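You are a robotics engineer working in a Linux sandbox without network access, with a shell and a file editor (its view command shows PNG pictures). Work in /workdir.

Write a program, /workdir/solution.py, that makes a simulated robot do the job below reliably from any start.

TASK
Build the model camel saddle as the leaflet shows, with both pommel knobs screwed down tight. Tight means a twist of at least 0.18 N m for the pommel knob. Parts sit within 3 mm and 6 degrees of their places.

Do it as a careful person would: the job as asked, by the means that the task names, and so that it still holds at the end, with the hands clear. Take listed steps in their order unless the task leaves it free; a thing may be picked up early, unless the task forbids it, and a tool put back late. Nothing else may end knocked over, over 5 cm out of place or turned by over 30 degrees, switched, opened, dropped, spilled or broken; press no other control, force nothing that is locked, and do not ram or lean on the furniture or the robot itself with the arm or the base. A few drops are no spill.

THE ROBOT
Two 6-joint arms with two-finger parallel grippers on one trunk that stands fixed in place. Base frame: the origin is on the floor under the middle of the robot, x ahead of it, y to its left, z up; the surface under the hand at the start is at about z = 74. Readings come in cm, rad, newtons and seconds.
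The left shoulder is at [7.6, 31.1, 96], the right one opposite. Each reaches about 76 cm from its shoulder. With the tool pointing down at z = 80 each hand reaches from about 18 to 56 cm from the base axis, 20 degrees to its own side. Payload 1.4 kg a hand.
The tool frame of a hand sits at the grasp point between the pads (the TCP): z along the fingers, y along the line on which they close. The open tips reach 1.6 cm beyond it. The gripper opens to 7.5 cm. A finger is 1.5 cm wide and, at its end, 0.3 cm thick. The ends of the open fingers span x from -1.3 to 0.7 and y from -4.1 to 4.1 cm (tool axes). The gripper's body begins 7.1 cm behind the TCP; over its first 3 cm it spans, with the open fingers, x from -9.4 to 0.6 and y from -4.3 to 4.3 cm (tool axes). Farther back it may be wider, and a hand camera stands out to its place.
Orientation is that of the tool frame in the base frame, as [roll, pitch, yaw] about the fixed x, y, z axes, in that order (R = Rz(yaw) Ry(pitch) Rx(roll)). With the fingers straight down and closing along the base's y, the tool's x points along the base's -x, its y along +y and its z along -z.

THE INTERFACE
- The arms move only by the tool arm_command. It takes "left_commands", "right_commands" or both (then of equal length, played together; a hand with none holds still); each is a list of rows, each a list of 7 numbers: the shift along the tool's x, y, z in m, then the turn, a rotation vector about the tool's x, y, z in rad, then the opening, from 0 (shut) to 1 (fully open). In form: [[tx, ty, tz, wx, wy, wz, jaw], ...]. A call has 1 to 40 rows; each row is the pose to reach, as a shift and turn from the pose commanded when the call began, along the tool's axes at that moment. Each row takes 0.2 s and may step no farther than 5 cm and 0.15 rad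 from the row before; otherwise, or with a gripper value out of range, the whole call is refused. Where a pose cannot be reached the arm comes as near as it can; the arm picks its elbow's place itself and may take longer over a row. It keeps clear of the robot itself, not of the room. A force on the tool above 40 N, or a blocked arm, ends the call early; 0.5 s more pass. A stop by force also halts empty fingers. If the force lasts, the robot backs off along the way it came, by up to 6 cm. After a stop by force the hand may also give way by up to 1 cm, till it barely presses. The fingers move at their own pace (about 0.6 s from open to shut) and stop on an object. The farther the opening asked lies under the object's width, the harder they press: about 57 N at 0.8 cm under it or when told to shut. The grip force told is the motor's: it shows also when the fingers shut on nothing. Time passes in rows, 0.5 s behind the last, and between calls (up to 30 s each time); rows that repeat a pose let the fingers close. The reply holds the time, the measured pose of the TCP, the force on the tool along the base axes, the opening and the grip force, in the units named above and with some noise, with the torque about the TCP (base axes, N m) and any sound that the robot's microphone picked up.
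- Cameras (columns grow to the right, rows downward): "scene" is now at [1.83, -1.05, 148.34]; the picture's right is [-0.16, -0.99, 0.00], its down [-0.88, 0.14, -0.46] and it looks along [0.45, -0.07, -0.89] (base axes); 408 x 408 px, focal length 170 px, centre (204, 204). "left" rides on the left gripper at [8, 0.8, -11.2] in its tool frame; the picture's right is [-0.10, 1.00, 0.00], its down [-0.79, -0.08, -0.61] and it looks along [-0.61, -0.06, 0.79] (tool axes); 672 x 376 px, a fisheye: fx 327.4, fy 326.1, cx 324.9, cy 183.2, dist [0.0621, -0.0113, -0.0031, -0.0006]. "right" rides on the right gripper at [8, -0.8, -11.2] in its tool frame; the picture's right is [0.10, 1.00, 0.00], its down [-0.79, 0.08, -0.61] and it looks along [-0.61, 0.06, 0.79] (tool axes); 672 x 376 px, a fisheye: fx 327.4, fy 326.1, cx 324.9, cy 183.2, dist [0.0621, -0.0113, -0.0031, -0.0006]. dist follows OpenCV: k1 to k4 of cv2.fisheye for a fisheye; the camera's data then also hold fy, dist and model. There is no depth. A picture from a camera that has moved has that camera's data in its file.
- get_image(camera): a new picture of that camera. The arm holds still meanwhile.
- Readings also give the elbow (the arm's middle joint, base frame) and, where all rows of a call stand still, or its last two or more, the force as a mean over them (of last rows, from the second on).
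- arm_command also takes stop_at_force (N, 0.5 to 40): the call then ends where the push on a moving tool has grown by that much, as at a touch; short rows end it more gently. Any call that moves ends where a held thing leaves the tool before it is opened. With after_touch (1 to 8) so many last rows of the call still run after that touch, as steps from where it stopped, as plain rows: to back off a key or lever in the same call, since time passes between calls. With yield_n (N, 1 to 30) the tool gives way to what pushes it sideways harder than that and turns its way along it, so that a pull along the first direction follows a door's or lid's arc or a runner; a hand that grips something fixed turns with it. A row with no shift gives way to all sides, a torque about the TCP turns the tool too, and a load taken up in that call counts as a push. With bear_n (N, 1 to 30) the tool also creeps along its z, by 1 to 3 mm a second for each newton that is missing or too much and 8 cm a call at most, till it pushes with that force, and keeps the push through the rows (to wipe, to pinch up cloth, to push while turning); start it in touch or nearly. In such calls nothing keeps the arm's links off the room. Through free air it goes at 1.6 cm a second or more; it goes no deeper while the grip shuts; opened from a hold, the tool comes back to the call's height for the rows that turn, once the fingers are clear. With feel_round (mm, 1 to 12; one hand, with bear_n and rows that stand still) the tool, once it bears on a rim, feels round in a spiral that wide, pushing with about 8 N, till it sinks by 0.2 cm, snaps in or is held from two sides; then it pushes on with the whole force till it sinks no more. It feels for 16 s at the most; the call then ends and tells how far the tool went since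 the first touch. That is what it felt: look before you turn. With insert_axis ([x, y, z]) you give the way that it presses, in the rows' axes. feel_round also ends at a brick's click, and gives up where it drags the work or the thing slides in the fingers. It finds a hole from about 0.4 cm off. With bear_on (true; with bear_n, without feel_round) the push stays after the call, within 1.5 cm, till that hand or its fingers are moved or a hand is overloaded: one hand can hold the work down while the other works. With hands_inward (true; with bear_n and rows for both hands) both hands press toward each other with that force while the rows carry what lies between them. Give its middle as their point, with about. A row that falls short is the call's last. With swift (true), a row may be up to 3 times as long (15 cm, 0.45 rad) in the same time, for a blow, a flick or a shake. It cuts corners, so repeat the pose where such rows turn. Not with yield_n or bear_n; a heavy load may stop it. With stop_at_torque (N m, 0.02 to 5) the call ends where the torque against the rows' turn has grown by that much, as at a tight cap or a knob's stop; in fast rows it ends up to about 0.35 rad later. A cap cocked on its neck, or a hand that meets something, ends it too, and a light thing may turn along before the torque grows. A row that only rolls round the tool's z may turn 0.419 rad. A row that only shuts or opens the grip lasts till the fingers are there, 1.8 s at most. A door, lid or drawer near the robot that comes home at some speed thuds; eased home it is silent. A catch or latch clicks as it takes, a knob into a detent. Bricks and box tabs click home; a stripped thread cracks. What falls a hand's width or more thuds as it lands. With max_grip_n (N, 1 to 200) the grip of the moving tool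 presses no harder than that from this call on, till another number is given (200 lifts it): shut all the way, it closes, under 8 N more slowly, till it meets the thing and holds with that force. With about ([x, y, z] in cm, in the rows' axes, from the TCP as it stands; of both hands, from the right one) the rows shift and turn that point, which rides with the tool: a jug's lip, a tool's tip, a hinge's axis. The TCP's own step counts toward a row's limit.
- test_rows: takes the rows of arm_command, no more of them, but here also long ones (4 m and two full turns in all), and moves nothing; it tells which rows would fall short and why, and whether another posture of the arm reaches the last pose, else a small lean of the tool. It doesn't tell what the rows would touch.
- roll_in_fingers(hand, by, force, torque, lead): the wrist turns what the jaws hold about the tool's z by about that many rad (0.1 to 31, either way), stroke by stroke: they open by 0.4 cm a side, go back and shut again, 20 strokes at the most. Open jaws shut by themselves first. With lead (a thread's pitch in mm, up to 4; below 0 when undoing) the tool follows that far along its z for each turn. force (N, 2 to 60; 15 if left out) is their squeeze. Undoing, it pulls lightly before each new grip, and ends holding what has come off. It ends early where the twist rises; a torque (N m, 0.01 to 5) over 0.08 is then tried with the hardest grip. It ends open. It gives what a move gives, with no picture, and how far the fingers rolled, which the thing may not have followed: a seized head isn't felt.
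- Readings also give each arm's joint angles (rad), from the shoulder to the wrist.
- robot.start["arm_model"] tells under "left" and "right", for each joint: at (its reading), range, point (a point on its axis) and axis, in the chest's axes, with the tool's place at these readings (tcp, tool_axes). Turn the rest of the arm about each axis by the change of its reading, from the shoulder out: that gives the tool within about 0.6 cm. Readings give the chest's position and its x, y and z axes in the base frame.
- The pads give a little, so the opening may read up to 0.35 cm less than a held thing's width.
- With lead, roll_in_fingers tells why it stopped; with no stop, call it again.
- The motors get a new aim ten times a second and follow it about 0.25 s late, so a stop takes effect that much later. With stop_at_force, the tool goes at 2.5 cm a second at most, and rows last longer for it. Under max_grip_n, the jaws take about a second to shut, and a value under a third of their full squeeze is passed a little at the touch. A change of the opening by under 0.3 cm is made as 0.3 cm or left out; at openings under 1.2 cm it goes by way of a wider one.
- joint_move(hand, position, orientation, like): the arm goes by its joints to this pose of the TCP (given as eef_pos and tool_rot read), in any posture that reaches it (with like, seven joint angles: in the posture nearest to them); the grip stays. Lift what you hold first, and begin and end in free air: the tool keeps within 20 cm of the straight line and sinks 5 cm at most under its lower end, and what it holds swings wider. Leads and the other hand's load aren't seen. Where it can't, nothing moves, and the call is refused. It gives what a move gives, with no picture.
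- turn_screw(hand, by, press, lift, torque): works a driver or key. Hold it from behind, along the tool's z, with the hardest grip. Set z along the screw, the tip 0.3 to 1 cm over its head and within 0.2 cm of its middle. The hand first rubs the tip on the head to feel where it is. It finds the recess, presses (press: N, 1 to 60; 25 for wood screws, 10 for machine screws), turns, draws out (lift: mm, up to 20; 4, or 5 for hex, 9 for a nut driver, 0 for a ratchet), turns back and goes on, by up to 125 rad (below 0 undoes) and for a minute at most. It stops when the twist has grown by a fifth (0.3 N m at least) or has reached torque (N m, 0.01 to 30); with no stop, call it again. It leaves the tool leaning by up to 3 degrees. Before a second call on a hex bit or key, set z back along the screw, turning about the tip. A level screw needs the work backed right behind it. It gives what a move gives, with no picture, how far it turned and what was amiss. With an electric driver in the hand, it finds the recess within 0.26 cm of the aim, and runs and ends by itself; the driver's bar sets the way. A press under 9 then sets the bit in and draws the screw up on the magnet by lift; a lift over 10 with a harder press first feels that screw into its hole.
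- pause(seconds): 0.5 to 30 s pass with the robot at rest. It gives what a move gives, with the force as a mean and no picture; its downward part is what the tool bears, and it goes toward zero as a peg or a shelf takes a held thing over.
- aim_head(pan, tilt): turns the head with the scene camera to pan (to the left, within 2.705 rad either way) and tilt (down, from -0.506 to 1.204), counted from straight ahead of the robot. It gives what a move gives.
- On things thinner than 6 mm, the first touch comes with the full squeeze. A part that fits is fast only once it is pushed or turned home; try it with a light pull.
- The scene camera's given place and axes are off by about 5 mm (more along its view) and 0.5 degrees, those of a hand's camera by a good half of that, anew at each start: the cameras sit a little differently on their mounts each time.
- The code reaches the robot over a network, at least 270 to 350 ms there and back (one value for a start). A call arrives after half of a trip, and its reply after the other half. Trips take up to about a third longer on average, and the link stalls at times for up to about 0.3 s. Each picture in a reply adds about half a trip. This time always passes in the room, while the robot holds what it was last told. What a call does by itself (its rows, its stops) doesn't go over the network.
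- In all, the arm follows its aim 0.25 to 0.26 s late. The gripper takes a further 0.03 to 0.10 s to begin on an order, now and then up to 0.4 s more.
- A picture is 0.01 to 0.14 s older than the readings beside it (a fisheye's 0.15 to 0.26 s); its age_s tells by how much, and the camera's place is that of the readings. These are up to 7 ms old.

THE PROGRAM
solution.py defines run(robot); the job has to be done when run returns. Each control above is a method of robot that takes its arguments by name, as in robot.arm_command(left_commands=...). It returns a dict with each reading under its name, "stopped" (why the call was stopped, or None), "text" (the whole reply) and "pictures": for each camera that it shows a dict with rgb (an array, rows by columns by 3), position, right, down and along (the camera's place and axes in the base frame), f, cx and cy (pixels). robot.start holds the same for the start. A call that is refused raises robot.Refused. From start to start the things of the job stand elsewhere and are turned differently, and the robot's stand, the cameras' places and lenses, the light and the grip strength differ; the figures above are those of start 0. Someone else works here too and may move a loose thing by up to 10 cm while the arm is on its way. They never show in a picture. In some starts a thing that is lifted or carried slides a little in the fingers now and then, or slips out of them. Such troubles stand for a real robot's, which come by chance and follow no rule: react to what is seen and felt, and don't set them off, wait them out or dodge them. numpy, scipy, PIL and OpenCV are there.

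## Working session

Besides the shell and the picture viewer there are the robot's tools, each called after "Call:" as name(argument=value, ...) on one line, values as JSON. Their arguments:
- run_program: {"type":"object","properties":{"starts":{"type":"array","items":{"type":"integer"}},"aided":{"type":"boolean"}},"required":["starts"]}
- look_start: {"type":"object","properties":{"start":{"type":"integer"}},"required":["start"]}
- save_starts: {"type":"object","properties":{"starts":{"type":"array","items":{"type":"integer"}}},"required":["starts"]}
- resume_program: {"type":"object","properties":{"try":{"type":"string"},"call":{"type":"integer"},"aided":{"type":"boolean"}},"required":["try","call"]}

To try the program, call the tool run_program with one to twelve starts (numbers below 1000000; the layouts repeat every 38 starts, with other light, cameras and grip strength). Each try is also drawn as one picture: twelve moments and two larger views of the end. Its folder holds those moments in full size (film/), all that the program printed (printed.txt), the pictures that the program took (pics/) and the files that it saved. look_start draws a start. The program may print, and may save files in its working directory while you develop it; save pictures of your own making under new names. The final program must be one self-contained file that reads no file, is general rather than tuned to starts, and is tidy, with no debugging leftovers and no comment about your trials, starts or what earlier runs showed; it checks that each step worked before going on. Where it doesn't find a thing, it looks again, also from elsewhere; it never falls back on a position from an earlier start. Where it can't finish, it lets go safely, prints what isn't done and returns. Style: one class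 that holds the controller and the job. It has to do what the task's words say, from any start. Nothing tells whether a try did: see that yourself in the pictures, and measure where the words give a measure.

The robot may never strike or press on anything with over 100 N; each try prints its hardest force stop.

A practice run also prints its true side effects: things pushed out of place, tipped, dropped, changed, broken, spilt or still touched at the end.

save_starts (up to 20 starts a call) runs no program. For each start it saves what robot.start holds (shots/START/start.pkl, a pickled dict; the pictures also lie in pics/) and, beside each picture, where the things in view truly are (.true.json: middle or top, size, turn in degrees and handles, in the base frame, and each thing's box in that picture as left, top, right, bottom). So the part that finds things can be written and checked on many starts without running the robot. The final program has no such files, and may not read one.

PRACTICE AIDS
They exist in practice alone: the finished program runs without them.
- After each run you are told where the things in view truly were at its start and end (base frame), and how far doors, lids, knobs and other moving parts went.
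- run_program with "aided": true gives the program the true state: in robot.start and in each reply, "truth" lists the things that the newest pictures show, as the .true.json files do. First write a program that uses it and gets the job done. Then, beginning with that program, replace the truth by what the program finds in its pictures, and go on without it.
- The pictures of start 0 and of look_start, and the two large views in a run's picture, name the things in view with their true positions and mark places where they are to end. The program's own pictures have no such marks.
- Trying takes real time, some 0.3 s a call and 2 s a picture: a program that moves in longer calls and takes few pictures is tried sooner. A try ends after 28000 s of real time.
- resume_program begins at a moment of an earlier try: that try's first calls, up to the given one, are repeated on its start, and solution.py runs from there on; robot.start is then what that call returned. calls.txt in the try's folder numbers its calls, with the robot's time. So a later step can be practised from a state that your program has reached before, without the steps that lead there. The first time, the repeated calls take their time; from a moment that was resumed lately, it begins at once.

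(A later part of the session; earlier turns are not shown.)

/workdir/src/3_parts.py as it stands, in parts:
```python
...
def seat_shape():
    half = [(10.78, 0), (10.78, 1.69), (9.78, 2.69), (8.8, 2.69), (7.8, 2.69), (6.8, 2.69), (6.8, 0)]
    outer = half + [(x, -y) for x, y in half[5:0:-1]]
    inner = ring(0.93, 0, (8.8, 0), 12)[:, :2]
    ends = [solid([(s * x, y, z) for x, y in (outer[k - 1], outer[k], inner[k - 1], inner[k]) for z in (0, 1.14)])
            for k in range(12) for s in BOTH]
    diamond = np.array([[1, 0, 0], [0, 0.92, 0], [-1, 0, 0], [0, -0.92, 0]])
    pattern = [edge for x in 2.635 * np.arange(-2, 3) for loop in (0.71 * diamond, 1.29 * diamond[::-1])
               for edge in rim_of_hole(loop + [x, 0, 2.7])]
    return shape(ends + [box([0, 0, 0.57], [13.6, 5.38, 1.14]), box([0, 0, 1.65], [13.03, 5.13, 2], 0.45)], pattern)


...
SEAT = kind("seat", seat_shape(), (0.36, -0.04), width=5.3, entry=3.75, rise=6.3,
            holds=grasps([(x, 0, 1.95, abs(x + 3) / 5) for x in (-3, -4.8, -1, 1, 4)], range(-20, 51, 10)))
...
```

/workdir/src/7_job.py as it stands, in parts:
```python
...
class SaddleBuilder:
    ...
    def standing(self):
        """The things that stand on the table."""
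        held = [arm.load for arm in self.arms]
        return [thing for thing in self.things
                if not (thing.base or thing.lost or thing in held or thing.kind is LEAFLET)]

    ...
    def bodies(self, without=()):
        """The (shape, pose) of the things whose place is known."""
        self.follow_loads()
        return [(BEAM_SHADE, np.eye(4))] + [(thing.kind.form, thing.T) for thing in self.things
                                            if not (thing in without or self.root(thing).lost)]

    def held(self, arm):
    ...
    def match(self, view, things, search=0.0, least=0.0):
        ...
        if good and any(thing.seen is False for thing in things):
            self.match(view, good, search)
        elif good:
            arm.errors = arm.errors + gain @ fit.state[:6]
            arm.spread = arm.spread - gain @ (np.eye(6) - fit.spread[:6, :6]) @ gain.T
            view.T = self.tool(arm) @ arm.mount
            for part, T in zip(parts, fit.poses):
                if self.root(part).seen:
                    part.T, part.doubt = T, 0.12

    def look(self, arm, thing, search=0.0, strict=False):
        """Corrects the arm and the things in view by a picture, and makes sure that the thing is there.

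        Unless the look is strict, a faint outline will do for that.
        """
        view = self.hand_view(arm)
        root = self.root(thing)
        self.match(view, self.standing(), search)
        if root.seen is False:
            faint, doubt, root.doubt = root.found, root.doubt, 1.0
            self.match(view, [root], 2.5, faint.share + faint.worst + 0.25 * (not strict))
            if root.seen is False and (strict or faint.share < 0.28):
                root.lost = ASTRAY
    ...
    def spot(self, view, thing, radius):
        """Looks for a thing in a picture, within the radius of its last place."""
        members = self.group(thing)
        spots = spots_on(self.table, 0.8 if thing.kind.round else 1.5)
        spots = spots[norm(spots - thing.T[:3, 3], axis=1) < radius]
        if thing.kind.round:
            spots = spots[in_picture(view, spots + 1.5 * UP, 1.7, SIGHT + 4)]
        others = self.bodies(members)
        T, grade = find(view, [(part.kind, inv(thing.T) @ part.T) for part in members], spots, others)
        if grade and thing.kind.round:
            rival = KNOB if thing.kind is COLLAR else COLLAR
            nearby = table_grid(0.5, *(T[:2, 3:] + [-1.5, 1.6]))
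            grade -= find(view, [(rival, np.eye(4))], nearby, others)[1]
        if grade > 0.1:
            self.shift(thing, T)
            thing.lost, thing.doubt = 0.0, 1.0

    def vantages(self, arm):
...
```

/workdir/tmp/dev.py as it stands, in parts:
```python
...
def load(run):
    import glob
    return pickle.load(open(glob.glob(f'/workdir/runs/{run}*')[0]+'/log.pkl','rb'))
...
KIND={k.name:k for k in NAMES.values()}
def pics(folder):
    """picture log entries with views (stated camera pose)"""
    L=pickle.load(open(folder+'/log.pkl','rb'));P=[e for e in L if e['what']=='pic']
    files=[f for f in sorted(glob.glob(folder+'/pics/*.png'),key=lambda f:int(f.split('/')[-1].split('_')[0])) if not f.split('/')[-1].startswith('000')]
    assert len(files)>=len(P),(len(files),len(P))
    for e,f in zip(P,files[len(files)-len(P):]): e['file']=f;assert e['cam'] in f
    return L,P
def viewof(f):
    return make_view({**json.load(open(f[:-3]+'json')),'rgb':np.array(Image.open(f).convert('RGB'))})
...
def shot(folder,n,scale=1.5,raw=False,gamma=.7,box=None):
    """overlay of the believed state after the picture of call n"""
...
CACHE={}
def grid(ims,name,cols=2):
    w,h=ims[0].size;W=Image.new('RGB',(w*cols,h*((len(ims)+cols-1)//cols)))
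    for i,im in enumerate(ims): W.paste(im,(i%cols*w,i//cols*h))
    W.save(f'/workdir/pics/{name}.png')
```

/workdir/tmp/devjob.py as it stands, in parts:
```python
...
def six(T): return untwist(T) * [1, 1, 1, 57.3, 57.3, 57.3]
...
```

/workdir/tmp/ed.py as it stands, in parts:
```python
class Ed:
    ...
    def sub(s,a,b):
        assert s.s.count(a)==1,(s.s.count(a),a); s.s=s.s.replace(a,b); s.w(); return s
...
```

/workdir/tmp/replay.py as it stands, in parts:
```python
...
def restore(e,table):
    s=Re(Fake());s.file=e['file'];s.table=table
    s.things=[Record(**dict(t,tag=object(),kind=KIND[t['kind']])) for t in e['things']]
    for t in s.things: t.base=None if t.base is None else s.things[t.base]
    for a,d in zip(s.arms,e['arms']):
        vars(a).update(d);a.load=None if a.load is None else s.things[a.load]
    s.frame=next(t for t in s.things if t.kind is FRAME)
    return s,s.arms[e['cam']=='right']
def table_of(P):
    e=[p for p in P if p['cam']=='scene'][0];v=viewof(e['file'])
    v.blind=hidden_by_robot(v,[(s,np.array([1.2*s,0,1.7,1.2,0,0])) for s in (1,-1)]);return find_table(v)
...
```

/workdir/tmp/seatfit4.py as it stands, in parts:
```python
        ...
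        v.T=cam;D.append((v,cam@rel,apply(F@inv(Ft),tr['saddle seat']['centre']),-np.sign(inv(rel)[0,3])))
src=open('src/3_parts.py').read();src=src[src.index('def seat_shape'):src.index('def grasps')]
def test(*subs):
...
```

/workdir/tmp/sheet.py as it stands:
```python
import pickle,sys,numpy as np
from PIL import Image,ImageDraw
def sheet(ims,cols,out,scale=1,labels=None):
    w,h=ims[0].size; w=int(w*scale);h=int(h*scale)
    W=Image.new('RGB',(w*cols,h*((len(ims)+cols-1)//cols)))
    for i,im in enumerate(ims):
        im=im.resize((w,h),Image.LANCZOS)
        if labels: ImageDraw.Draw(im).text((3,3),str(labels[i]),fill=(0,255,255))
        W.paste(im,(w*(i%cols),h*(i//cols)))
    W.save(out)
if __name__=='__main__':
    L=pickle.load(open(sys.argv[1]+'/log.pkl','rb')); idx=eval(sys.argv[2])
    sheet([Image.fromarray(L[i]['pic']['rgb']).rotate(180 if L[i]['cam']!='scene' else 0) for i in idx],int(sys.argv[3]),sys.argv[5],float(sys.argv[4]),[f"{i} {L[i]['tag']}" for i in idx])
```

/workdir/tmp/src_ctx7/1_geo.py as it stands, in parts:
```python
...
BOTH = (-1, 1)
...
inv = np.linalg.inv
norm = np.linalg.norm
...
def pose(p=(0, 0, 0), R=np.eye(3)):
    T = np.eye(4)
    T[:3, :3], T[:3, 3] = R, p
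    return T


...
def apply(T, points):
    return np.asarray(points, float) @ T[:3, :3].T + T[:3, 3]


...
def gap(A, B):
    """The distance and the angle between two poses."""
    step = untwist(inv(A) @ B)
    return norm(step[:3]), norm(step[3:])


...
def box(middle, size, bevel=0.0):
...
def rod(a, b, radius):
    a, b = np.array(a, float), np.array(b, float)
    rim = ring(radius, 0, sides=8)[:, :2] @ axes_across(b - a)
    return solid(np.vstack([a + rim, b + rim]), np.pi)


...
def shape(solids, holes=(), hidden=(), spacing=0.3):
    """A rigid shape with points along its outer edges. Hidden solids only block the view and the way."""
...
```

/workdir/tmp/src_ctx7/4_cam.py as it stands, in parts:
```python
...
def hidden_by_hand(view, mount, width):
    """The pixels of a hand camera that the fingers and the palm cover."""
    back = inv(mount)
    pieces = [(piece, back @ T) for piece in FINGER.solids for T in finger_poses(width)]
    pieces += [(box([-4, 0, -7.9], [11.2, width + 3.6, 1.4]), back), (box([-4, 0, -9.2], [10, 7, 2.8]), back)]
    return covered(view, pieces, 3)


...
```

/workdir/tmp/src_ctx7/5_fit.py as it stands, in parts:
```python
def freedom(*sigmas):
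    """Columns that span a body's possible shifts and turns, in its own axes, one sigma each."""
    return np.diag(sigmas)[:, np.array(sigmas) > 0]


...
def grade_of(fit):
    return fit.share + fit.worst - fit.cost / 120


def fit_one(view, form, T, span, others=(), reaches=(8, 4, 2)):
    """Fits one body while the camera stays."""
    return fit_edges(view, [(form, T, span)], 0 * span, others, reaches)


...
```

```bash
cd /workdir && grep "INSERT tries" runs/0[23][0789]_*/notes.txt | cut -c6-150; n=$(grep -m1 "INSERT tries 4" runs/030_start428/notes.txt | tr -d '[]' | cut -d' ' -f1); awk -F'[][]' -v n=$n '$2>=n-75 && $2<=n' runs/030_start428/notes.txt | grep -A2 " down " | cut -c1-190
```

```text
027_start32/notes.txt:[147] INSERT tries 2 true-believed [0.05 0.19 0.2 ] yaw -0.0 tilt 2/0.1
028_start412/notes.txt:[230] INSERT tries 2 true-believed [-0.06 -0.11 -0.12] yaw 0.1 tilt 0/0.1
028_start412/notes.txt:[289] INSERT tries 2 true-believed [ 0.06 -0.1  -0.11] yaw -1.0 tilt 1/0.2
029_start427/notes.txt:[121] INSERT tries 2 true-believed [ 0.05  0.03 -0.06] yaw -0.0 tilt 1/0.3
029_start427/notes.txt:[317] INSERT tries 2 true-believed [ 0.28  0.   -0.33] yaw 0.0 tilt 1/0.6
029_start431/notes.txt:[168] INSERT tries 2 true-believed [-0.12  0.07 -0.03] yaw 0.1 tilt 0/0.1
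029_start432/notes.txt:[326] INSERT tries 2 true-believed [-0.03 -0.01 -0.04] yaw 0.2 tilt 0/0.2
029_start436/notes.txt:[280] INSERT tries 2 true-believed [-0.03  0.   -0.13] yaw 0.2 tilt 0/0.7
030_start428/notes.txt:[203] INSERT tries 4 true-believed [0.27 0.13 0.31] yaw 0.0 tilt 4/0.1
030_start433/notes.txt:[207] INSERT tries 2 true-believed [ 0.05  0.06 -0.17] yaw -0.0 tilt 1/0.1
030_start438/notes.txt:[180] INSERT tries 2 true-believed [-0.01  0.02  0.06] yaw 0.1 tilt 1/0.2
030_start438/notes.txt:[698] INSERT tries 3 true-believed [-0.52  0.14 -0.4 ] yaw 5.1 tilt 1/0.7
030_start439/notes.txt:[206] INSERT tries 4 true-believed [-0.15  0.01 -0.43] yaw -0.0 tilt 0/0.4
030_start443/notes.txt:[213] INSERT tries 3 true-believed [-0.03 -0.04  0.03] yaw -0.1 tilt 1/0.1
[135]  down 0 more; miss [-0.04 -0.02 -0.14] [-0.11 -0.05 -0.02] true-believed [0.27 0.13 0.31] yaw 0.0 tilt 4/0.1
[137]   match r cam [ 0.1  0.  -0.2  0.   0.  -0. ] frame:0.79/0.66n496d0.0 rchrack:0.91/0.90n112d0.1 0.1s
[137]   hold side lattice 0.75 0.73 n37 c1 [-0.04 -0.04 -0.02 -0.18  0.24 -0.06] true-believed [0.25 0.13 0.35] yaw -0.1 tilt 4/0.2
--
[150]  down 0 more; miss [-0.03  0.06 -0.04] [-0.17 -0.08 -0.13] true-believed [0.25 0.13 0.32] yaw 0.1 tilt 4/0.2
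[152]   match r cam [ 0.1  0.  -0.1  0.1  0.1 -0. ] frame:0.79/0.64n493d0.1 rchrack:0.91/0.90n110d0.0 0.1s
[152]   hold side lattice 0.68 0.64 n38 c1 [-0.04 -0.03 -0.04 -0.18  0.26  0.  ] true-believed [0.22 0.03 0.42] yaw -0.1 tilt 3/0.7
--
[175]  down 5 more; miss [0.01 0.01 0.09] [ 0.17 -0.03  0.05] true-believed [0.27 0.09 0.37] yaw -0.1 tilt 3/0.2
[177]   match r cam [ 0.   0.  -0.1  0.   0.1 -0. ] frame:0.80/0.71n499d0.0 rchrack:0.91/0.91n111d0.1 0.1s
[177]   hold side lattice 0.78 0.76 n42 c1 [-0.01 -0.03  0.05 -0.07 -0.   -0.14] true-believed [0.29 0.06 0.28] yaw 0.2 tilt 3/0.1
--
[196]  down 3 more; miss [-0.03 -0.01 -0.21] [ 0.02 -0.01 -0.04] true-believed [0.24 0.03 0.38] yaw 0.0 tilt 3/0.0
[198]   match r cam [ 0.   0.   0.  -0.1  0.1 -0.1] frame:0.77/0.64n463d0.0 rchrack:0.90/0.88n116d0.1 0.1s
[198]   hold side lattice 0.69 0.66 n37 c1 [-0.03 -0.03 -0.04 -0.19  0.2  -0.03] true-believed [0.26 0.09 0.42] yaw 0.0 tilt 3/0.5
```

```bash
cd /workdir && awk -F'[][]' '$2>=100 && $2<=135' runs/030_start428/notes.txt | grep -v match | cut -c1-190; for r in 030_start439:206 030_start443:213 030_start438:180 030_start433:207 029_start432:326; do echo $r; awk -F'[][]' -v n=${r#*:} '$2>=n-75 && $2<=n' runs/${r%:*}/notes.txt | grep " down .*true" | cut -c1-190; done
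```

```text
[101]   seat 0.63 dz -0.00
[101] PICK r side lattice [ 59. -20.] at [ 1.5 -0. ] pitch 10 yaw 180 cost 0.9
[119]  down 2 more; miss [ 0.05 -0.07  0.09] [-0.35 -0.1  -0.11] 
[122]   hold* side lattice 0.68 0.66 n37 c4 [-0.52 -0.07 -0.31 -0.16  3.32 -0.13] true-believed [0.25 0.33 0.36] yaw 0.0 tilt 1/3.5
[122]  picked w 1.21 error [-0.18  0.43  0.62  3.   -2.22  3.13]
[125]   hold side lattice 0.78 0.70 n43 c1 [-0.05 -0.04  0.02 -0.16  0.3  -0.16] true-believed [0.27 0.16 0.38] yaw -0.4 tilt 4/0.1
[127]   hold side lattice 0.78 0.77 n42 c1 [-0.04 -0.04  0.03 -0.13  0.19 -0.15] true-believed [0.3  0.07 0.31] yaw -0.3 tilt 4/0.3
[129]   hold side lattice 0.79 0.78 n42 c1 [-0.04 -0.04  0.03 -0.13  0.24 -0.16] true-believed [0.26 0.13 0.35] yaw -0.2 tilt 4/0.3
[131]   hold side lattice 0.76 0.74 n42 c1 [-0.04 -0.04  0.02 -0.12  0.24 -0.15] true-believed [0.32 0.15 0.32] yaw 0.1 tilt 4/0.2
[133]   hold side lattice 0.78 0.77 n42 c1 [-0.04 -0.04  0.02 -0.13  0.16 -0.14] true-believed [0.26 0.14 0.31] yaw -0.1 tilt 4/0.2
[135]   hold side lattice 0.79 0.77 n42 c2 [-0.03 -0.03  0.06 -0.07  0.1  -0.21] true-believed [0.27 0.13 0.31] yaw 0.0 tilt 4/0.1
[135]  down 0 more; miss [-0.04 -0.02 -0.14] [-0.11 -0.05 -0.02] true-believed [0.27 0.13 0.31] yaw 0.0 tilt 4/0.1
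030_start439:206
[145]  down 6 more; miss [-0.12 -0.13  0.21] [-0.28  0.21  0.02] true-believed [-0.15  0.01 -0.43] yaw -0.0 tilt 0/0.4
[165]  down 2 more; miss [ 0.08 -0.05  0.13] [ 0.21 -0.18 -0.09] true-believed [ 0.1   0.03 -0.06] yaw 0.1 tilt 0/0.3
[182]  down 1 more; miss [ 0.    0.13 -0.06] [ 0.    0.05 -0.14] true-believed [-0.06 -0.01 -0.07] yaw 0.1 tilt 0/0.1
[199]  down 1 more; miss [ 0.   -0.03 -0.2 ] [-0.09 -0.05  0.13] true-believed [ 0.06  0.04 -0.03] yaw 0.9 tilt 0/0.1
030_start443:213
[174]  down 1 more; miss [-0.03 -0.06 -0.06] [-0.13  0.05  0.09] true-believed [-0.03 -0.04  0.03] yaw -0.1 tilt 1/0.1
[191]  down 1 more; miss [-0.04  0.05 -0.13] [ 0.01 -0.05  0.19] true-believed [-0.05 -0.04 -0.  ] yaw -0.2 tilt 1/0.1
[206]  down 0 more; miss [-0.01 -0.03 -0.1 ] [-0.17  0.22 -0.03] true-believed [-0.1  -0.01  0.08] yaw 0.0 tilt 0/0.3
030_start438:180
[119]  down 1 more; miss [-0.03 -0.07 -0.12] [-0.07  0.08  0.07] true-believed [ 0.08  0.06 -0.11] yaw -0.1 tilt 1/0.1
[158]  down 1 more; miss [-0.02 -0.   -0.19] [-0.23  0.03 -0.05] true-believed [-0.01  0.02  0.06] yaw 0.1 tilt 1/0.2
[173]  down 0 more; miss [-0.06  0.01 -0.2 ] [-0.02  0.01 -0.14] true-believed [0.   0.06 0.07] yaw 0.1 tilt 1/0.0
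030_start433:207
[142]  down 2 more; miss [ 0.06  0.03 -0.06] [-0.05  0.02  0.07] true-believed [-0.03  0.06  0.03] yaw -0.1 tilt 1/0.1
[185]  down 4 more; miss [-0.04  0.05  0.04] [ 0.08 -0.08  0.01] true-believed [ 0.05  0.06 -0.17] yaw -0.0 tilt 1/0.1
[200]  down 0 more; miss [-0.07 -0.01 -0.16] [-0.07  0.07  0.09] true-believed [ 0.02  0.03 -0.17] yaw -0.1 tilt 1/0.1
029_start432:326
[259]  down 0 more; miss [-0.03  0.02 -0.03] [ 0.1   0.13 -0.01] true-believed [-0.01  0.09 -0.04] yaw 0.0 tilt 0/0.2
[302]  down 3 more; miss [-0.07  0.01  0.07] [-0.19  0.05 -0.2 ] true-believed [-0.03 -0.01 -0.04] yaw 0.2 tilt 0/0.2
[319]  down 1 more; miss [-0.02  0.09 -0.11] [ 0.04  0.06 -0.05] true-believed [-0.02 -0.06 -0.07] yaw 0.1 tilt 0/0.1
```

```bash
cd /workdir && cat > tmp/low.py <<'E'
exec(open('/workdir/tmp/dev.py').read())
import sys
for F in sorted(glob.glob('/workdir/runs/'+sys.argv[1])):
    if '430' in F or '449' in F: continue
    L=pickle.load(open(F+'/log.pkl','rb'))
    for i,e in enumerate(L):
        if e['what']=='down' and e['err']:
            pre=[x for x in L[:i] if 'things' in x][-1]; A=[a for a in pre['arms'] if a['load'] is not None][0]
            th=pre['things'][A['load']]
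            if th['kind'] not in sys.argv[2].split(','): continue
            nx=[x for x in L[i:i+40] if x['what']=='hold'][:2]
            sd=[x for x in L[i:i+10] if x['what']=='send'][0]
            if not sd['touch']: continue
            fr=pre['things'][1]['T']
            def rel(s):
                T=s['things'][A['load']]['T'];fr=s['things'][1]['T']
                S=min((fr@sl@t for sl in KIND[th['kind']].slots for t in KIND[th['kind']].turns),key=lambda S:sum(gap(S,T)))
                return six(inv(S)@T)
            a,b=rel(pre),rel(nx[0])
            if norm(a[:2])>3: continue
            ok=nx[1]['n']-nx[0]['n']==2 if len(nx)>1 else True
            if not ok and '438' not in F or len(sys.argv)>3 or e['n']==158: print(F[-12:],e['n'],th['kind'][-4:],'ok' if ok else 'NO',a,b,np.round(sd['force']))
E
python3 tmp/low.py "0[23][089]_*" "side lattice,arch"
```

```text
028_start412 212 arch NO [-0.04  0.04  1.64 -0.01 -0.07 -0.15] [-0.09 -0.06  1.4  -0.01  0.11  0.01] [-1. -2.  6.]
028_start412 265 arch NO [-0.09 -0.09  1.72 -0.11  0.2  -0.01] [-0.21 -0.41  1.51 -0.44  0.36 -0.22] [ 1.  1. 10.]
029_start427 97 tice NO [ 0.04  0.06  1.82  0.32 -0.02 -0.01] [ 0.07 -0.08  1.38  0.14 -0.13 -0.14] [-1. -2.  5.]
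029_start431 140 tice NO [-0.04 -0.02  1.8  -0.13 -0.01 -0.06] [-0.04 -0.1   1.41  0.27  1.53  0.34] [-1.  2.  2.]
029_start432 302 arch NO [-0.07  0.03  1.86 -0.11  0.24 -0.19] [ 0.08  0.35  1.52 -0.05  0.19 -0.18] [ 1. -2.  7.]
029_start436 254 arch NO [-0.27 -0.3   2.13 -0.53  0.44 -0.19] [-0.3  -0.38  1.63 -0.81  0.65  0.04] [-0. -0.  3.]
030_start428 135 tice NO [ 0.03 -0.03  1.66  0.05 -0.11 -0.02] [ 0.04 -0.03  1.42  0.02  0.16  0.14] [0. 1. 4.]
030_start428 150 tice NO [-0.04 -0.02  1.75  0.08 -0.17 -0.13] [-0.16  0.1   1.35  0.42  0.54  0.08] [-1. -0.  4.]
030_start428 175 tice NO [0.23 0.01 1.88 0.04 0.16 0.04] [ 0.31 -0.05  1.49  0.08 -0.08 -0.2 ] [ 0. -0.  6.]
030_start433 185 tice NO [ 0.08  0.02  1.85 -0.04 -0.13 -0.04] [ 0.05 -0.04  1.42  0.18 -0.26 -0.04] [-0.  1.  5.]
030_start438 158 tice NO [ 0.03 -0.01  1.65  0.05 -0.24 -0.07] [-0.09  0.14  1.4   0.53  0.27  0.03] [-0.  2.  6.]
030_start439 145 tice NO [-0.2  -0.01  2.    0.    0.35 -0.  ] [-0.19  0.07  1.63 -0.16 -0.98  0.52] [-0. -1.  5.]
030_start439 165 tice NO [ 0.06 -0.09  1.97  0.05 -0.27 -0.09] [ 0.15  0.01  1.44  0.3  -0.45 -0.04] [-1. -1.  2.]
030_start439 182 tice NO [ 0.35  0.07  1.81 -0.01 -0.07 -0.15] [ 0.71  0.18  1.74  0.45 -1.88 -0.12] [1. 2. 5.]
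030_start443 174 tice NO [-0.06  0.05  1.75  0.02  0.1   0.12] [-0.02  0.03  1.24 -0.01  0.09 -0.13] [0. 1. 6.]
030_start443 191 tice NO [ 0.04  0.02  1.69 -0.06 -0.06  0.19] [-0.02  0.01  1.24 -0.16 -0.09 -0.07] [-2.  1.  5.]
```

```bash
cd /workdir && python3 tmp/low.py "030_start44[135]" "side lattice,arch" all; python3 tmp/low.py "030_start4[35][35]" "side lattice,arch" all; cat > tmp/v1.py <<'E'
exec(open('/workdir/tmp/dev.py').read())
F='/workdir/runs/030_start443'
grid([shot(F,n,4,raw=r,box=(236,200,436,376)) for r in (True,False) for n in (174,176)],'a443')
L,P=CACHE[F]
for p in P:
    if p['n'] in (174,176,191,193,206,208,210,213):
        f=[t for t in p['truth'] if t['name']=='saddle frame'][0]
        print(p['n'],f['centre'],f['yaw'],[(t['centre'],t['yaw'],t['tilt'],t['foot_top_z']) for t in p['truth'] or [] if t['name'] in('side lattice',)])
E
python3 tmp/v1.py
```

```text
030_start441 109 tice ok [ 0.03  0.06  1.81  0.31 -0.11  0.04] [-0.01  0.02  0.22  0.15  0.03  0.05] [0. 0. 0.]
030_start441 148 tice ok [-0.01 -0.02  1.69  0.05  0.04  0.2 ] [-0.    0.15 -0.01  0.18 -0.06  0.04] [0. 0. 0.]
030_start441 188 arch ok [-0.03 -0.06  1.86 -0.14 -0.01 -0.03] [-0.01  0.03  0.13  0.24  0.01 -0.08] [0. 0. 0.]
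030_start441 230 arch ok [ 0.06 -0.05  1.71 -0.05 -0.13  0.13] [-0.01  0.04  0.59  0.09  0.19  0.09] [-1.  0. -1.]
030_start443 135 tice ok [-0.12  0.03  1.75  0.1   0.2  -0.1 ] [-0.07 -0.03  0.14 -0.11  0.19 -0.12] [-0. -0.  0.]
030_start443 174 tice NO [-0.06  0.05  1.75  0.02  0.1   0.12] [-0.02  0.03  1.24 -0.01  0.09 -0.13] [0. 1. 6.]
030_start443 191 tice NO [ 0.04  0.02  1.69 -0.06 -0.06  0.19] [-0.02  0.01  1.24 -0.16 -0.09 -0.07] [-2.  1.  5.]
030_start443 206 tice ok [ 0.2   0.03  1.69  0.22  0.17 -0.03] [ 0.09  0.1   0.18  0.36  0.46 -0.03] [-0. -0.  1.]
030_start443 248 arch ok [-0.01 -0.02  1.9   0.06  0.04 -0.34] [ 0.04 -0.    0.08  0.    0.05  0.01] [ 1. -1.  0.]
030_start443 289 arch ok [-0.01  0.04  1.77 -0.22 -0.18 -0.42] [-0.01 -0.01  0.02 -0.19 -0.05  0.24] [-0.  0.  0.]
030_start445 82 tice ok [ 0.04  0.02  1.72 -0.07  0.12  0.08] [-0.08  0.08  0.07  0.1   0.35 -0.03] [ 0. -0.  2.]
030_start445 121 tice ok [-0.01 -0.08  1.66  0.06  0.07 -0.14] [-0.05 -0.03  0.17  0.13  0.05  0.08] [1. 0. 0.]
030_start445 163 arch ok [ 0.02  0.03  1.76  0.09 -0.    0.16] [-0.03 -0.02  0.35 -0.01  0.04 -0.14] [ 0. -0. -0.]
030_start445 204 arch ok [-0.01  0.01  1.67  0.03  0.09 -0.04] [ 0.01  0.05  0.09 -0.2   0.14  0.13] [-0. -0. -0.]
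030_start433 142 tice ok [ 0.06 -0.06  1.75  0.01 -0.    0.09] [ 0.04 -0.03  0.28 -0.02  0.02  0.08] [ 1. -0.  0.]
030_start433 185 tice NO [ 0.08  0.02  1.85 -0.04 -0.13 -0.04] [ 0.05 -0.04  1.42  0.18 -0.26 -0.04] [-0.  1.  5.]
030_start433 200 tice ok [-0.02  0.08  1.64  0.07  0.07  0.09] [-0.05  0.05  0.21 -0.13  0.06 -0.03] [1. 1. 0.]
030_start433 242 arch ok [ 0.05  0.01  1.81 -0.02 -0.13  0.06] [ 0.   -0.02  0.19 -0.14  0.   -0.11] [-0. -1. -1.]
030_start433 282 arch ok [ 0.01 -0.07  1.64 -0.01 -0.07  0.18] [ 0.01  0.03  0.15  0.08  0.27 -0.18] [1. 0. 0.]
030_start435 114 tice ok [-0.02  0.02  1.69  0.22  0.11  0.1 ] [-0.08  0.04  0.17  0.1  -0.31 -0.11] [0. 0. 0.]
030_start435 149 tice ok [ 0.03 -0.04  1.62  0.06  0.07 -0.06] [ 0.08  0.07  0.06  0.18 -0.27 -0.07] [-0.  0. -0.]
030_start435 189 arch ok [-0.09 -0.06  1.77 -0.2   0.14  0.03] [-0.02 -0.02  0.06 -0.09  0.07  0.05] [ 0.  1. -0.]
030_start435 231 arch ok [ 0.03 -0.04  1.81 -0.05  0.01 -0.09] [ 0.01 -0.04  0.06 -0.15 -0.06 -0.24] [ 0. -1.  0.]
030_start455 105 tice ok [ 0.09 -0.08  1.98 -0.1  -0.3  -0.07] [-0.06  0.02  0.15  0.13  0.14  0.09] [ 0. -0.  0.]
030_start455 146 tice ok [ 0.02  0.    1.52 -0.04 -0.05 -0.1 ] [ 0.    0.07  0.11  0.06 -0.14  0.14] [-0. -0. -0.]
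030_start455 190 arch ok [-0.02  0.07  1.64  0.16 -0.03 -0.1 ] [-0.01  0.    0.09 -0.02  0.05  0.03] [ 0.  0. -1.]
030_start455 238 arch ok [ 0.05  0.07  1.88  0.15 -0.16  0.1 ] [-0.04  0.02  0.13  0.04 -0.25 -0.21] [ 0. -0.  1.]
174 [29.0, -8.4, 75.2] -91.0 [([23.0, -8.3, 78.6], -91.0, 0, [74.9, 82.2]), ([35.0, -8.6, 80.3], -91.0, 1, [76.6, 84.0])]
176 [29.0, -8.4, 75.2] -91.0 [([23.0, -8.3, 78.6], -91.0, 0, [74.9, 82.2]), ([35.0, -8.6, 79.8], -91.0, 1, [76.1, 83.5])]
191 [29.0, -8.4, 75.2] -91.0 [([23.0, -8.3, 78.6], -91.0, 0, [74.9, 82.2]), ([35.0, -8.5, 80.2], -91.0, 1, [76.6, 83.9])]
193 [29.0, -8.4, 75.2] -91.0 [([23.0, -8.3, 78.6], -91.0, 0, [74.9, 82.2]), ([35.0, -8.6, 79.8], -91.0, 1, [76.1, 83.5])]
206 [29.0, -8.4, 75.2] -91.0 [([23.0, -8.3, 78.6], -91.0, 0, [74.9, 82.2]), ([35.0, -8.4, 80.3], -91.0, 0, [76.6, 83.9])]
208 [29.0, -8.4, 75.2] -91.0 [([23.0, -8.3, 78.6], -91.0, 0, [74.9, 82.2]), ([35.0, -8.4, 78.8], -91.0, 0, [75.1, 82.4])]
210 [29.0, -8.4, 75.2] -91.0 [([23.0, -8.3, 78.6], -91.0, 0, [74.9, 82.2]), ([35.0, -8.5, 78.6], -91.0, 0, [74.9, 82.2])]
213 [29.0, -8.4, 75.2] -91.0 [([23.0, -8.3, 78.6], -91.0, 0, [74.9, 82.2]), ([35.0, -8.5, 78.6], -91.0, 0, [74.9, 82.2])]
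```

View /workdir/pics/a443.png

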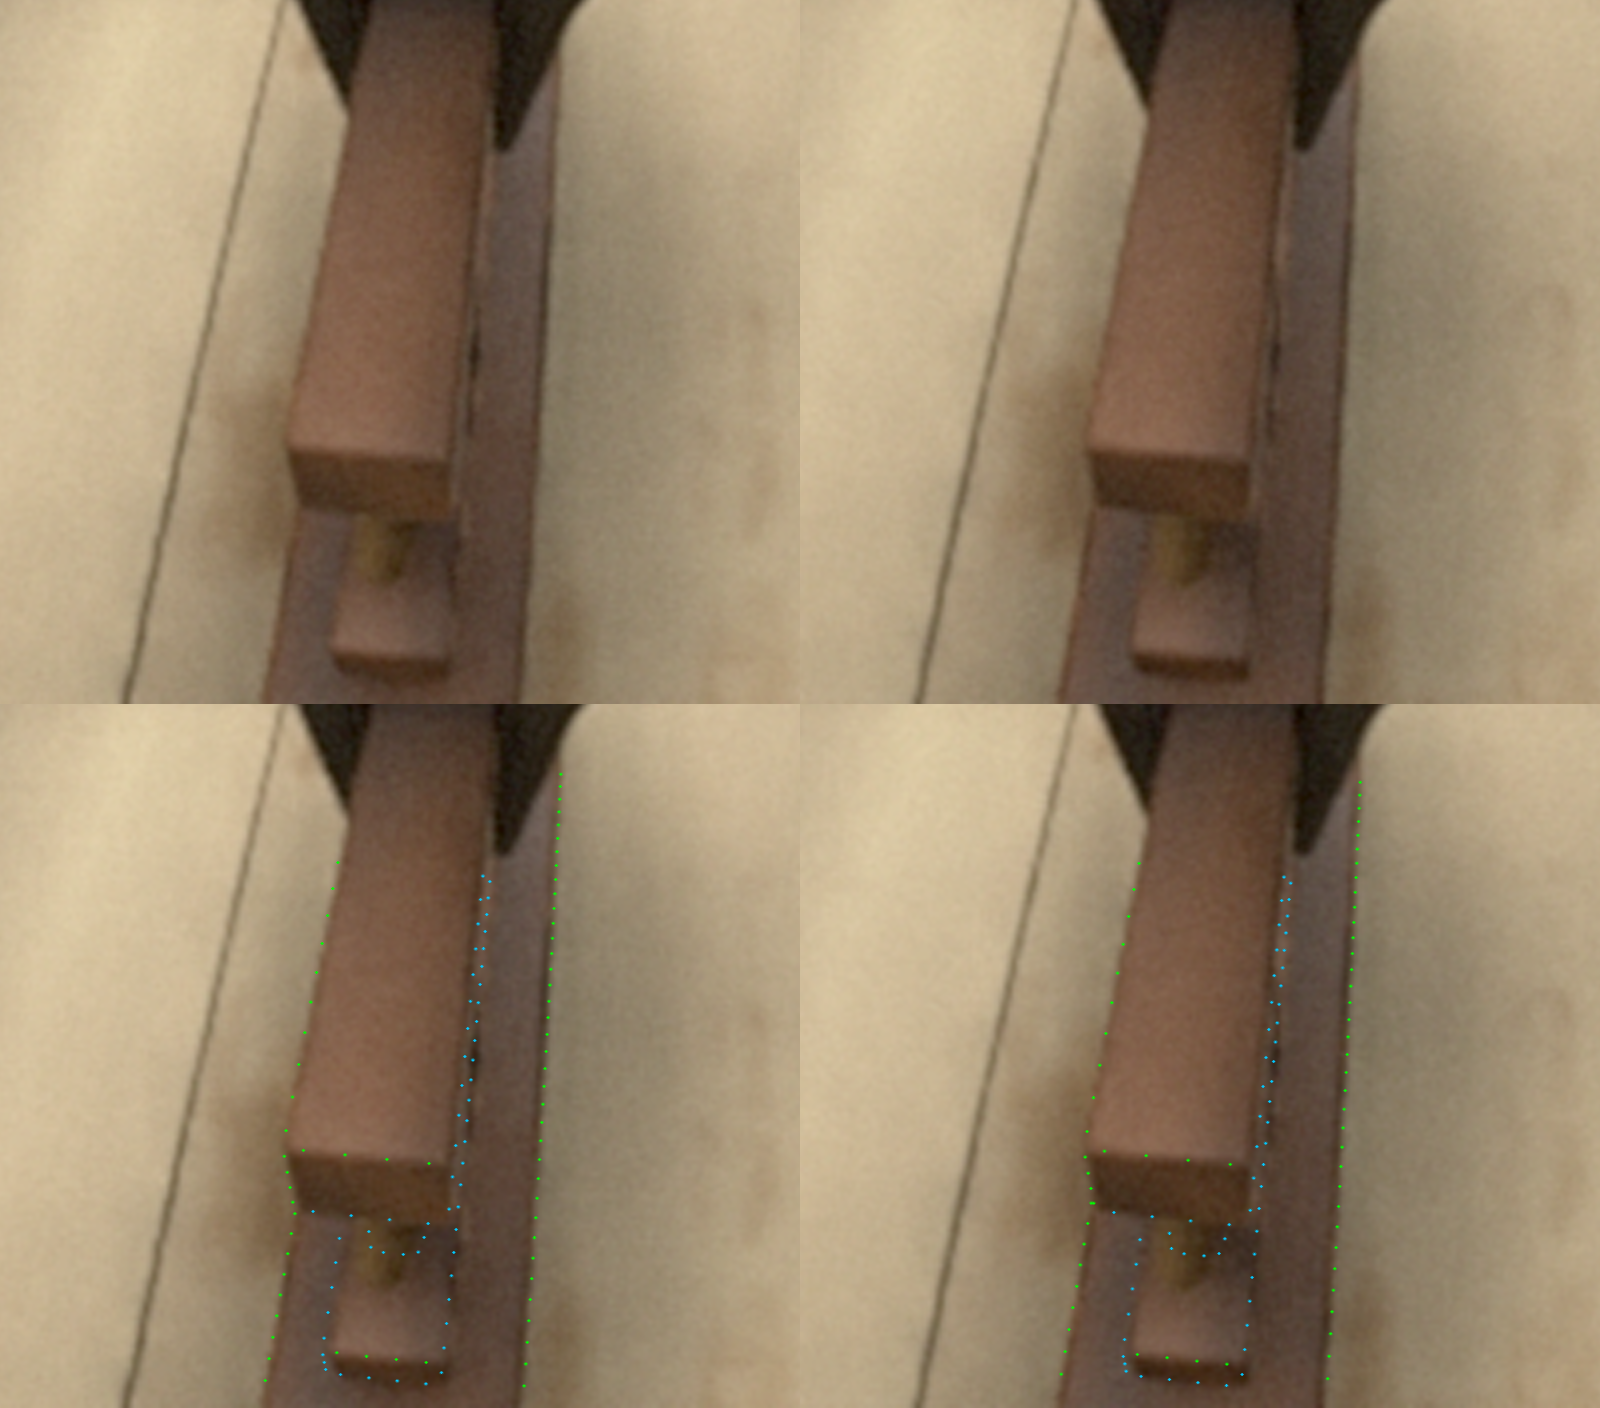

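```bash
cd /workdir && cp -r src tmp/src_ctx8 && cat > tmp/lat2.py <<'E'
exec(open('/workdir/tmp/dev.py').read())
D=[]
for F in sorted(glob.glob('/workdir/runs/030_*')):
    L,P=pics(F)
    H=[e for e in L if e['what']=='hold' and any(a['load'] is not None and e['things'][a['load']]['kind']=='side lattice' for a in e['arms'])]
    for e in H[1::6][:3]:
        p=[p for p in P if p['n']==e['n']][0];v=viewof(p['file']);A=e['arms'][p['cam']=='right'];v.T=e['cam'];v.blind=hidden_by_hand(v,A['mount'],A['width']);v.table=None
        D.append(('held',v,e['things'][A['load']]['T'],[(KIND[t['kind']].form,t['T']) for i,t in enumerate(e['things']) if i!=A['load']]))
    M=[e for e in L if e['what']=='match' and e['n']<330]
    k=0
    for e in M[::5]:
        p=[p for p in P if p['n']==e['n']][0];A=e['arms'][p['cam']=='right']
        for i,t in enumerate(e['things']):
            if t['kind']=='side lattice' and t['base'] is not None and norm((t['T']-e['cam'])[:3,3])<27 and k<4:
                v=viewof(p['file']);v.T=e['cam'];v.blind=hidden_by_hand(v,A['mount'],A['width']);v.table=None;k+=1
                D.append(('st',v,t['T'],[(KIND[o['kind']].form,o['T']) for j,o in enumerate(e['things']) if j!=i]))
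print(len(D))
def form(q):
    bars=[box([0,0,(q['t0']+q['t1'])/2],[q['tl'],q['tw'],q['t1']-q['t0']]),box([0,0,(q['b0']+q['b1'])/2],[q['bl'],q['bw'],q['b1']-q['b0']])]
    sticks=[rod([q['sx']*s-q['sd']*t,0,q['s0']],[q['sx']*s+q['sd']*t,0,q['s1']],q['r']) for s in BOTH for t in BOTH]
    return shape(bars+sticks,hidden=[box([5*s,0,.75],[1.6,.9,1.5]) for s in BOTH])
def score(q):
    f=form(q);o={'held':[0,0],'st':[0,0]}
    for k,v,T,others in D:
        r=fit_one(v,f,T,freedom(.05,.05,.05,.005,.005,.005),others,(3,2));o[k][0]+=r.share*r.amount;o[k][1]+=r.amount
    return np.array([a/b for a,b in o.values()])
q=dict(t0=6.12,t1=7.26,tl=13.58,tw=1.28,b0=1.5,b1=2.3,bl=13.54,bw=1.28,sx=3.05,sd=2.42,s0=2.35,s1=6.17,r=.31)
np.set_printoptions(precision=3)
print(score(q))
for k,ds in dict(bw=(-.3,-.2,-.1,.1),tw=(-.08,.08),bl=(-.15,.15),tl=(-.1,.1),b1=(-.1,.1),b0=(-.1,.1),t0=(-.1,.1),r=(-.04,.04),s0=(-.15,.15),s1=(-.15,.15)).items():
    print(k,*[f'{q[k]+d:.2f}:{score({**q,k:q[k]+d})}' for d in ds],flush=True)
E
python3 tmp/lat2.py
```

```text
83
[0.702 0.705]
bw 0.98:[0.666 0.628] 1.08:[0.669 0.672] 1.18:[0.688 0.691] 1.38:[0.683 0.685]
tw 1.20:[0.682 0.67 ] 1.36:[0.694 0.643]
bl 13.39:[0.679 0.695] 13.69:[0.679 0.699]
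tl 13.48:[0.691 0.703] 13.68:[0.699 0.703]
b1 2.20:[0.694 0.688] 2.40:[0.699 0.691]
b0 1.40:[0.703 0.706] 1.60:[0.698 0.698]
t0 6.02:[0.7   0.699] 6.22:[0.689 0.694]
r 0.27:[0.702 0.704] 0.35:[0.701 0.707]
s0 2.20:[0.706 0.71 ] 2.50:[0.701 0.704]
s1 6.02:[0.701 0.706] 6.32:[0.702 0.704]
```

```bash
cd /workdir && cat tmp/hold3.py; cat tmp/rep.sh; cat tmp/simall.sh; sed -n '/^def find(/,/^def find_table/p' src/6_find.py
```

```text
import sys;A_=sys.argv;__name__='x';exec(open('/workdir/tmp/replay.py').read())
def true_error(s,a,tr):
    s.bodies();L=a.load;c=[t for t in tr or [] if NAMES.get(t['name']) is L.kind]
    ref=[(norm((o.T-L.T)[:2,3]),o.T@inv(min(truthT(t)@o.kind.turns,key=lambda A:gap(A,o.T)[1]))) for o in s.standing() if not o.kind.round for t in tr or [] if NAMES.get(t['name']) is o.kind and norm((truthT(t)-o.T)[:3,3])<2]
    if not c or not ref or min(r[0] for r in ref)>14: return None
    G=min(ref,key=lambda r:r[0])[1];t=min(c,key=lambda t:norm((truthT(t)-L.T)[:3,3]))
    d=apply(G,t['centre'])-apply(L.T,L.kind.form.hull.middle);T=s.tool(a);x=unit(np.cross(T[:3,1],UP))
    return [d@x,d@T[:3,1],d[2],t['tilt']-np.degrees(np.arccos(min(L.T[2,2],1)))]
ALL=[]
for d in sorted(glob.glob('runs/'+A_[1])):
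    L,P=pics(d);tab=table_of(P);PN={p['n']:p for p in P};prev=None;out=[]
    for h in [e for e in L if e['what']=='hold']:
        p=PN[max(n for n in PN if n<=h['n'])];s,a=restore(dict(h,file=p['file'],cam=p['cam']),tab);B=p['arms'][p['cam']=='right']
        if a.load is None: continue
        if prev is None or prev[0]!=B['load'] or not any(np.allclose(B['taken'],k) for k in prev[3]):
            a.taken,a.grade=B['taken'],1.6;out.append([]);lean=B.get('lean',.3 if d.endswith('027_start32') and a.load.kind is LATTICE else 0)
        else: a.taken,a.grade=prev[1:3]
        a.lean=lean;v=viewof(p['file']);v.T=h['cam'];v.arm=a;v.table=tab;v.blind=hidden_by_hand(v,a.mount,a.width);K=a.taken
        try: s.measure_hold(v)
        except RuntimeError: a.grade=0
        out[-1].append((h['n'],a.load.kind.name,true_error(s,a,p['truth']),K is not a.taken,a.grade))
        prev=(B['load'],a.taken,a.grade,[h['arms'][p['cam']=='right']['taken']])
    for q in out:
        E=np.array([x[2] for x in q[1:] if x[2]] or [[np.nan]*4]);ALL.append((q[0][1],np.abs(E).mean(0)))
        if len(A_)>2 or any(x[3] for x in q) or (np.abs(E).mean(0)>[.13,.13,.25,1.5]).any() or min(x[4] for x in q)<.8:
            print(d[5:].replace('_start','/'),q[0][0],q[0][1],'mean',E.mean(0),'sd',E.std(0),'g %.2f %.2f'%(min(x[4] for x in q),np.median([x[4] for x in q])),[x[0] for x in q if x[3]] or '')
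for k in sorted({a[0] for a in ALL}): print(k,sum(a[0]==k for a in ALL),np.nanmean([a[1] for a in ALL if a[0]==k],0))
export OMP_NUM_THREADS=1 OPENBLAS_NUM_THREADS=1
python3 tmp/replay.py "${2:-023_start[045]}" tmp/r1.pkl ${1:-4} & python3 tmp/replay.py "${3:-023_start[236]}" tmp/r2.pkl ${1:-4}; wait; python3 tmp/rstat.py tmp/r1.pkl tmp/r2.pkl
export OMP_NUM_THREADS=1 OPENBLAS_NUM_THREADS=1
python3 tmp/${3:-sim}.py "list($1)[::2]" $2 > tmp/o1.txt 2>&1 &
python3 tmp/${3:-sim}.py "list($1)[1::2]" $2 > tmp/o2.txt 2>&1; wait; sort -s -n tmp/o1.txt tmp/o2.txt | grep -v "^   *[~^a-z]"
def find(view, parts, spots, others):
    """The best pose of the (kind, local pose) parts on one of the spots of the table, and its grade; 0 if there is none.

    Colours propose poses; each is then fitted to the picture's edges and has to stand that test.
    """
    main = parts[0][0]
    spots = spots[usable(view, pixels_of(view, spots + 1.5 * UP), -30)]
    spots = spots[first_hit(view.T[:3, 3], spots + [4, 0, 1.5], [(BEAM_SHADE, np.eye(4))]) > 1]
    if not len(spots):
        return None, 0.0
    test = colour_test(view, parts, others)
    even = main is not LEAFLET and norm(sum(local[:2, 3] for _, local in parts)) < 2
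    period = np.pi if even else 2 * np.pi
    angles = np.zeros(1) if main.round else np.arange(0, period - 0.01, rad(10))
    scores = np.array([np.subtract(*test(pose(R=rz(angle)), spots)) for angle in angles])
    if main is LEAFLET:
        scores[np.stack([np.sin(angles), -np.cos(angles)], 1) @ unit(view.T[:2, 3] - spots[:, :2]).T < 0.5] = 0
    span = freedom(1, 1, 0, 0, 0, 0 if main.round else 0.1)
    best, best_grade = None, 0.0
    for _ in range(12):
        i, j = np.unravel_index(scores.argmax(), scores.shape)
        if scores[i, j] < 0.15:
            break
        scores[np.ix_(np.abs(wrap(angles - angles[i], period)) < 0.2, norm(spots - spots[j], axis=1) < 2)] = 0
        T = pose(spots[j], rz(angles[i]))
        if main.round:
            shifts = table_grid(0.2, (-1.4, 1.5), (-1.4, 1.5)) * [1, 1, 0]
            T = pose(shifts[scan_edges(view, [(main.form, T)], shifts, 1.0, others).argmax()]) @ T
        reach = int(np.clip((0.4 if main.round else 1.5) * view.focal[0] / norm(view.T[:3, 3] - spots[j]), 4, 16))
        movers = [(sort.form, T @ local, adjoint(inv(local)) @ span) for sort, local in parts]
        fit = fit_edges(view, movers, 0 * span, others, (reach, reach * 2 // 3, 3, 2))
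        T = T @ twist(span @ fit.state)
        match = np.subtract(*test(T, np.zeros((1, 3))))[0]
        grade = fit.share + fit.worst + match
        alone = all(norm((T - other)[:3, 3]) > 3.2 for _, other in others)
        enough = fit.amount > (8 if main.round else 15)
        if alone and enough and fit.share > 0.5 and fit.worst > 0.4 and match > 0.22 and grade > best_grade:
            best, best_grade = T, grade
    return best, best_grade
```

```bash
cd /workdir && cat tmp/ed.py && cat > tmp/e1.py <<'E'
exec(open('tmp/ed.py').read())
Ed('src/3_parts.py').sub('for x in 2.635 * np.arange(-2, 3)','for x in DIAMOND * np.arange(-2, 3)').sub('''the things

''','''the things

DIAMOND = 2.635

''')
Ed('src/7_job.py').sub('''                    part.T, part.doubt = T, 0.12

''','''                    part.T, part.doubt = T, 0.12
        for thing in things:
            if search and thing.kind is SEAT:
                self.count_diamonds(view, thing)

    def count_diamonds(self, view, seat):
        """The seat's pattern repeats, so a fit may have caught on the wrong diamond: tries the next on either side."""
        span, others = freedom(0.5, 0.5, 0, 0, 0, 0.04), self.bodies([seat])
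        fits = [fit_one(view, SEAT.form, seat.T @ pose([i * DIAMOND, 0, 0]), span, others) for i in (0, -1, 1)]
        best = max(fits, key=grade_of)
        if min(best.amount, fits[0].amount) > 40 and best.share > 0.55 and grade_of(best) > grade_of(fits[0]) + 0.15:
            seat.T, seat.doubt = best.poses[0], 0.5

''').sub('''            thing.lost, thing.doubt = 0.0, 1.0
''','''            if thing.kind is SEAT:
                self.count_diamonds(view, thing)
            thing.lost, thing.doubt = 0.0, 1.0
''')
E
python3 tmp/e1.py; sed -n '/^def restore/,/^def /p' tmp/replay.py | head -30; cat > tmp/dia.py <<'E'
import sys;A_=sys.argv;__name__='x';exec(open('/workdir/tmp/replay.py').read())
for d in sorted(glob.glob('runs/'+A_[1])):
    L,P=pics(d);tab=table_of(P);PN={p['n']:p for p in P};out=''
    for h in [e for e in L if e['what']=='match' and e['n']<300][::2]:
        p=PN[max(n for n in PN if n<=h['n'])];s,a=restore(dict(h,file=p['file'],cam=p['cam']),tab)
        seat=[t for t in s.standing() if t.kind is SEAT];tr=[t for t in p['truth'] or [] if t['name']=='saddle seat']
        if not seat or not tr: continue
        seat=seat[0];v=viewof(p['file']);v.T=h['cam'];v.arm=a;v.table=tab;v.blind=hidden_by_hand(v,a.mount,a.width)
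        T=seat.T;err=lambda:abs(apply(inv(seat.T),tr[0]['centre'])[0])>1.6
        e0=err();s.count_diamonds(v,seat);c='.!+x'[2*e0+err()]
        seat.T=T@pose([DIAMOND*(-1)**len(out),0,0]);s.count_diamonds(v,seat)
        out+=c if c!='.' else '.o'[not err()]
    print(d[5:],out,flush=True)
E
python3 tmp/dia.py "030_*"
```

```text
class Ed:
    def __init__(s,f): s.f='/workdir/'+f; s.s=open(s.f).read()
    def sub(s,a,b):
        assert s.s.count(a)==1,(s.s.count(a),a); s.s=s.s.replace(a,b); s.w(); return s
    def cut(s,a,b,new):
        i=s.s.index(a); j=s.s.index(b,i+1) if b else len(s.s); s.s=s.s[:i]+new+s.s[j:]; s.w(); return s
    def w(s): open(s.f,'w').write(s.s)
def restore(e,table):
    s=Re(Fake());s.file=e['file'];s.table=table
    s.things=[Record(**dict(t,tag=object(),kind=KIND[t['kind']])) for t in e['things']]
    for t in s.things: t.base=None if t.base is None else s.things[t.base]
    for a,d in zip(s.arms,e['arms']):
        vars(a).update(d);a.load=None if a.load is None else s.things[a.load]
    s.frame=next(t for t in s.things if t.kind is FRAME)
    return s,s.arms[e['cam']=='right']
def table_of(P):
030_start428 oooooo.ooo.....oooo.......................ooo.ooooooooooo
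030_start430 ++x+++++++++++++ooooo..oooo..oo..oo.o.ooo
030_start433 oo.......ooo.oooo......ooo......................oooooo
030_start435 oo.o.....oooo.....ooo........oo.oo........oooo
030_start438 o+++xxxx+xxxxxxxx+++xxxxxxxxx++x+++++xxx++++++++++++++
030_start439 oooooo.ooo.....ooo.................................oooooo
030_start441 oo.......oooo.....ooo................o..o.oooo
030_start443 o.oooooo....................................o.....oooo
030_start445 .o..ooooooooooooooooooooooooooo...ooooooooooooo
030_start448 .xxxxxx+xxxxxooo.....ooooo.................ooooooooo
030_start449 oo....oooo............................................
030_start455 o......oooo......ooo.....ooooooooo...oooooooooo
```

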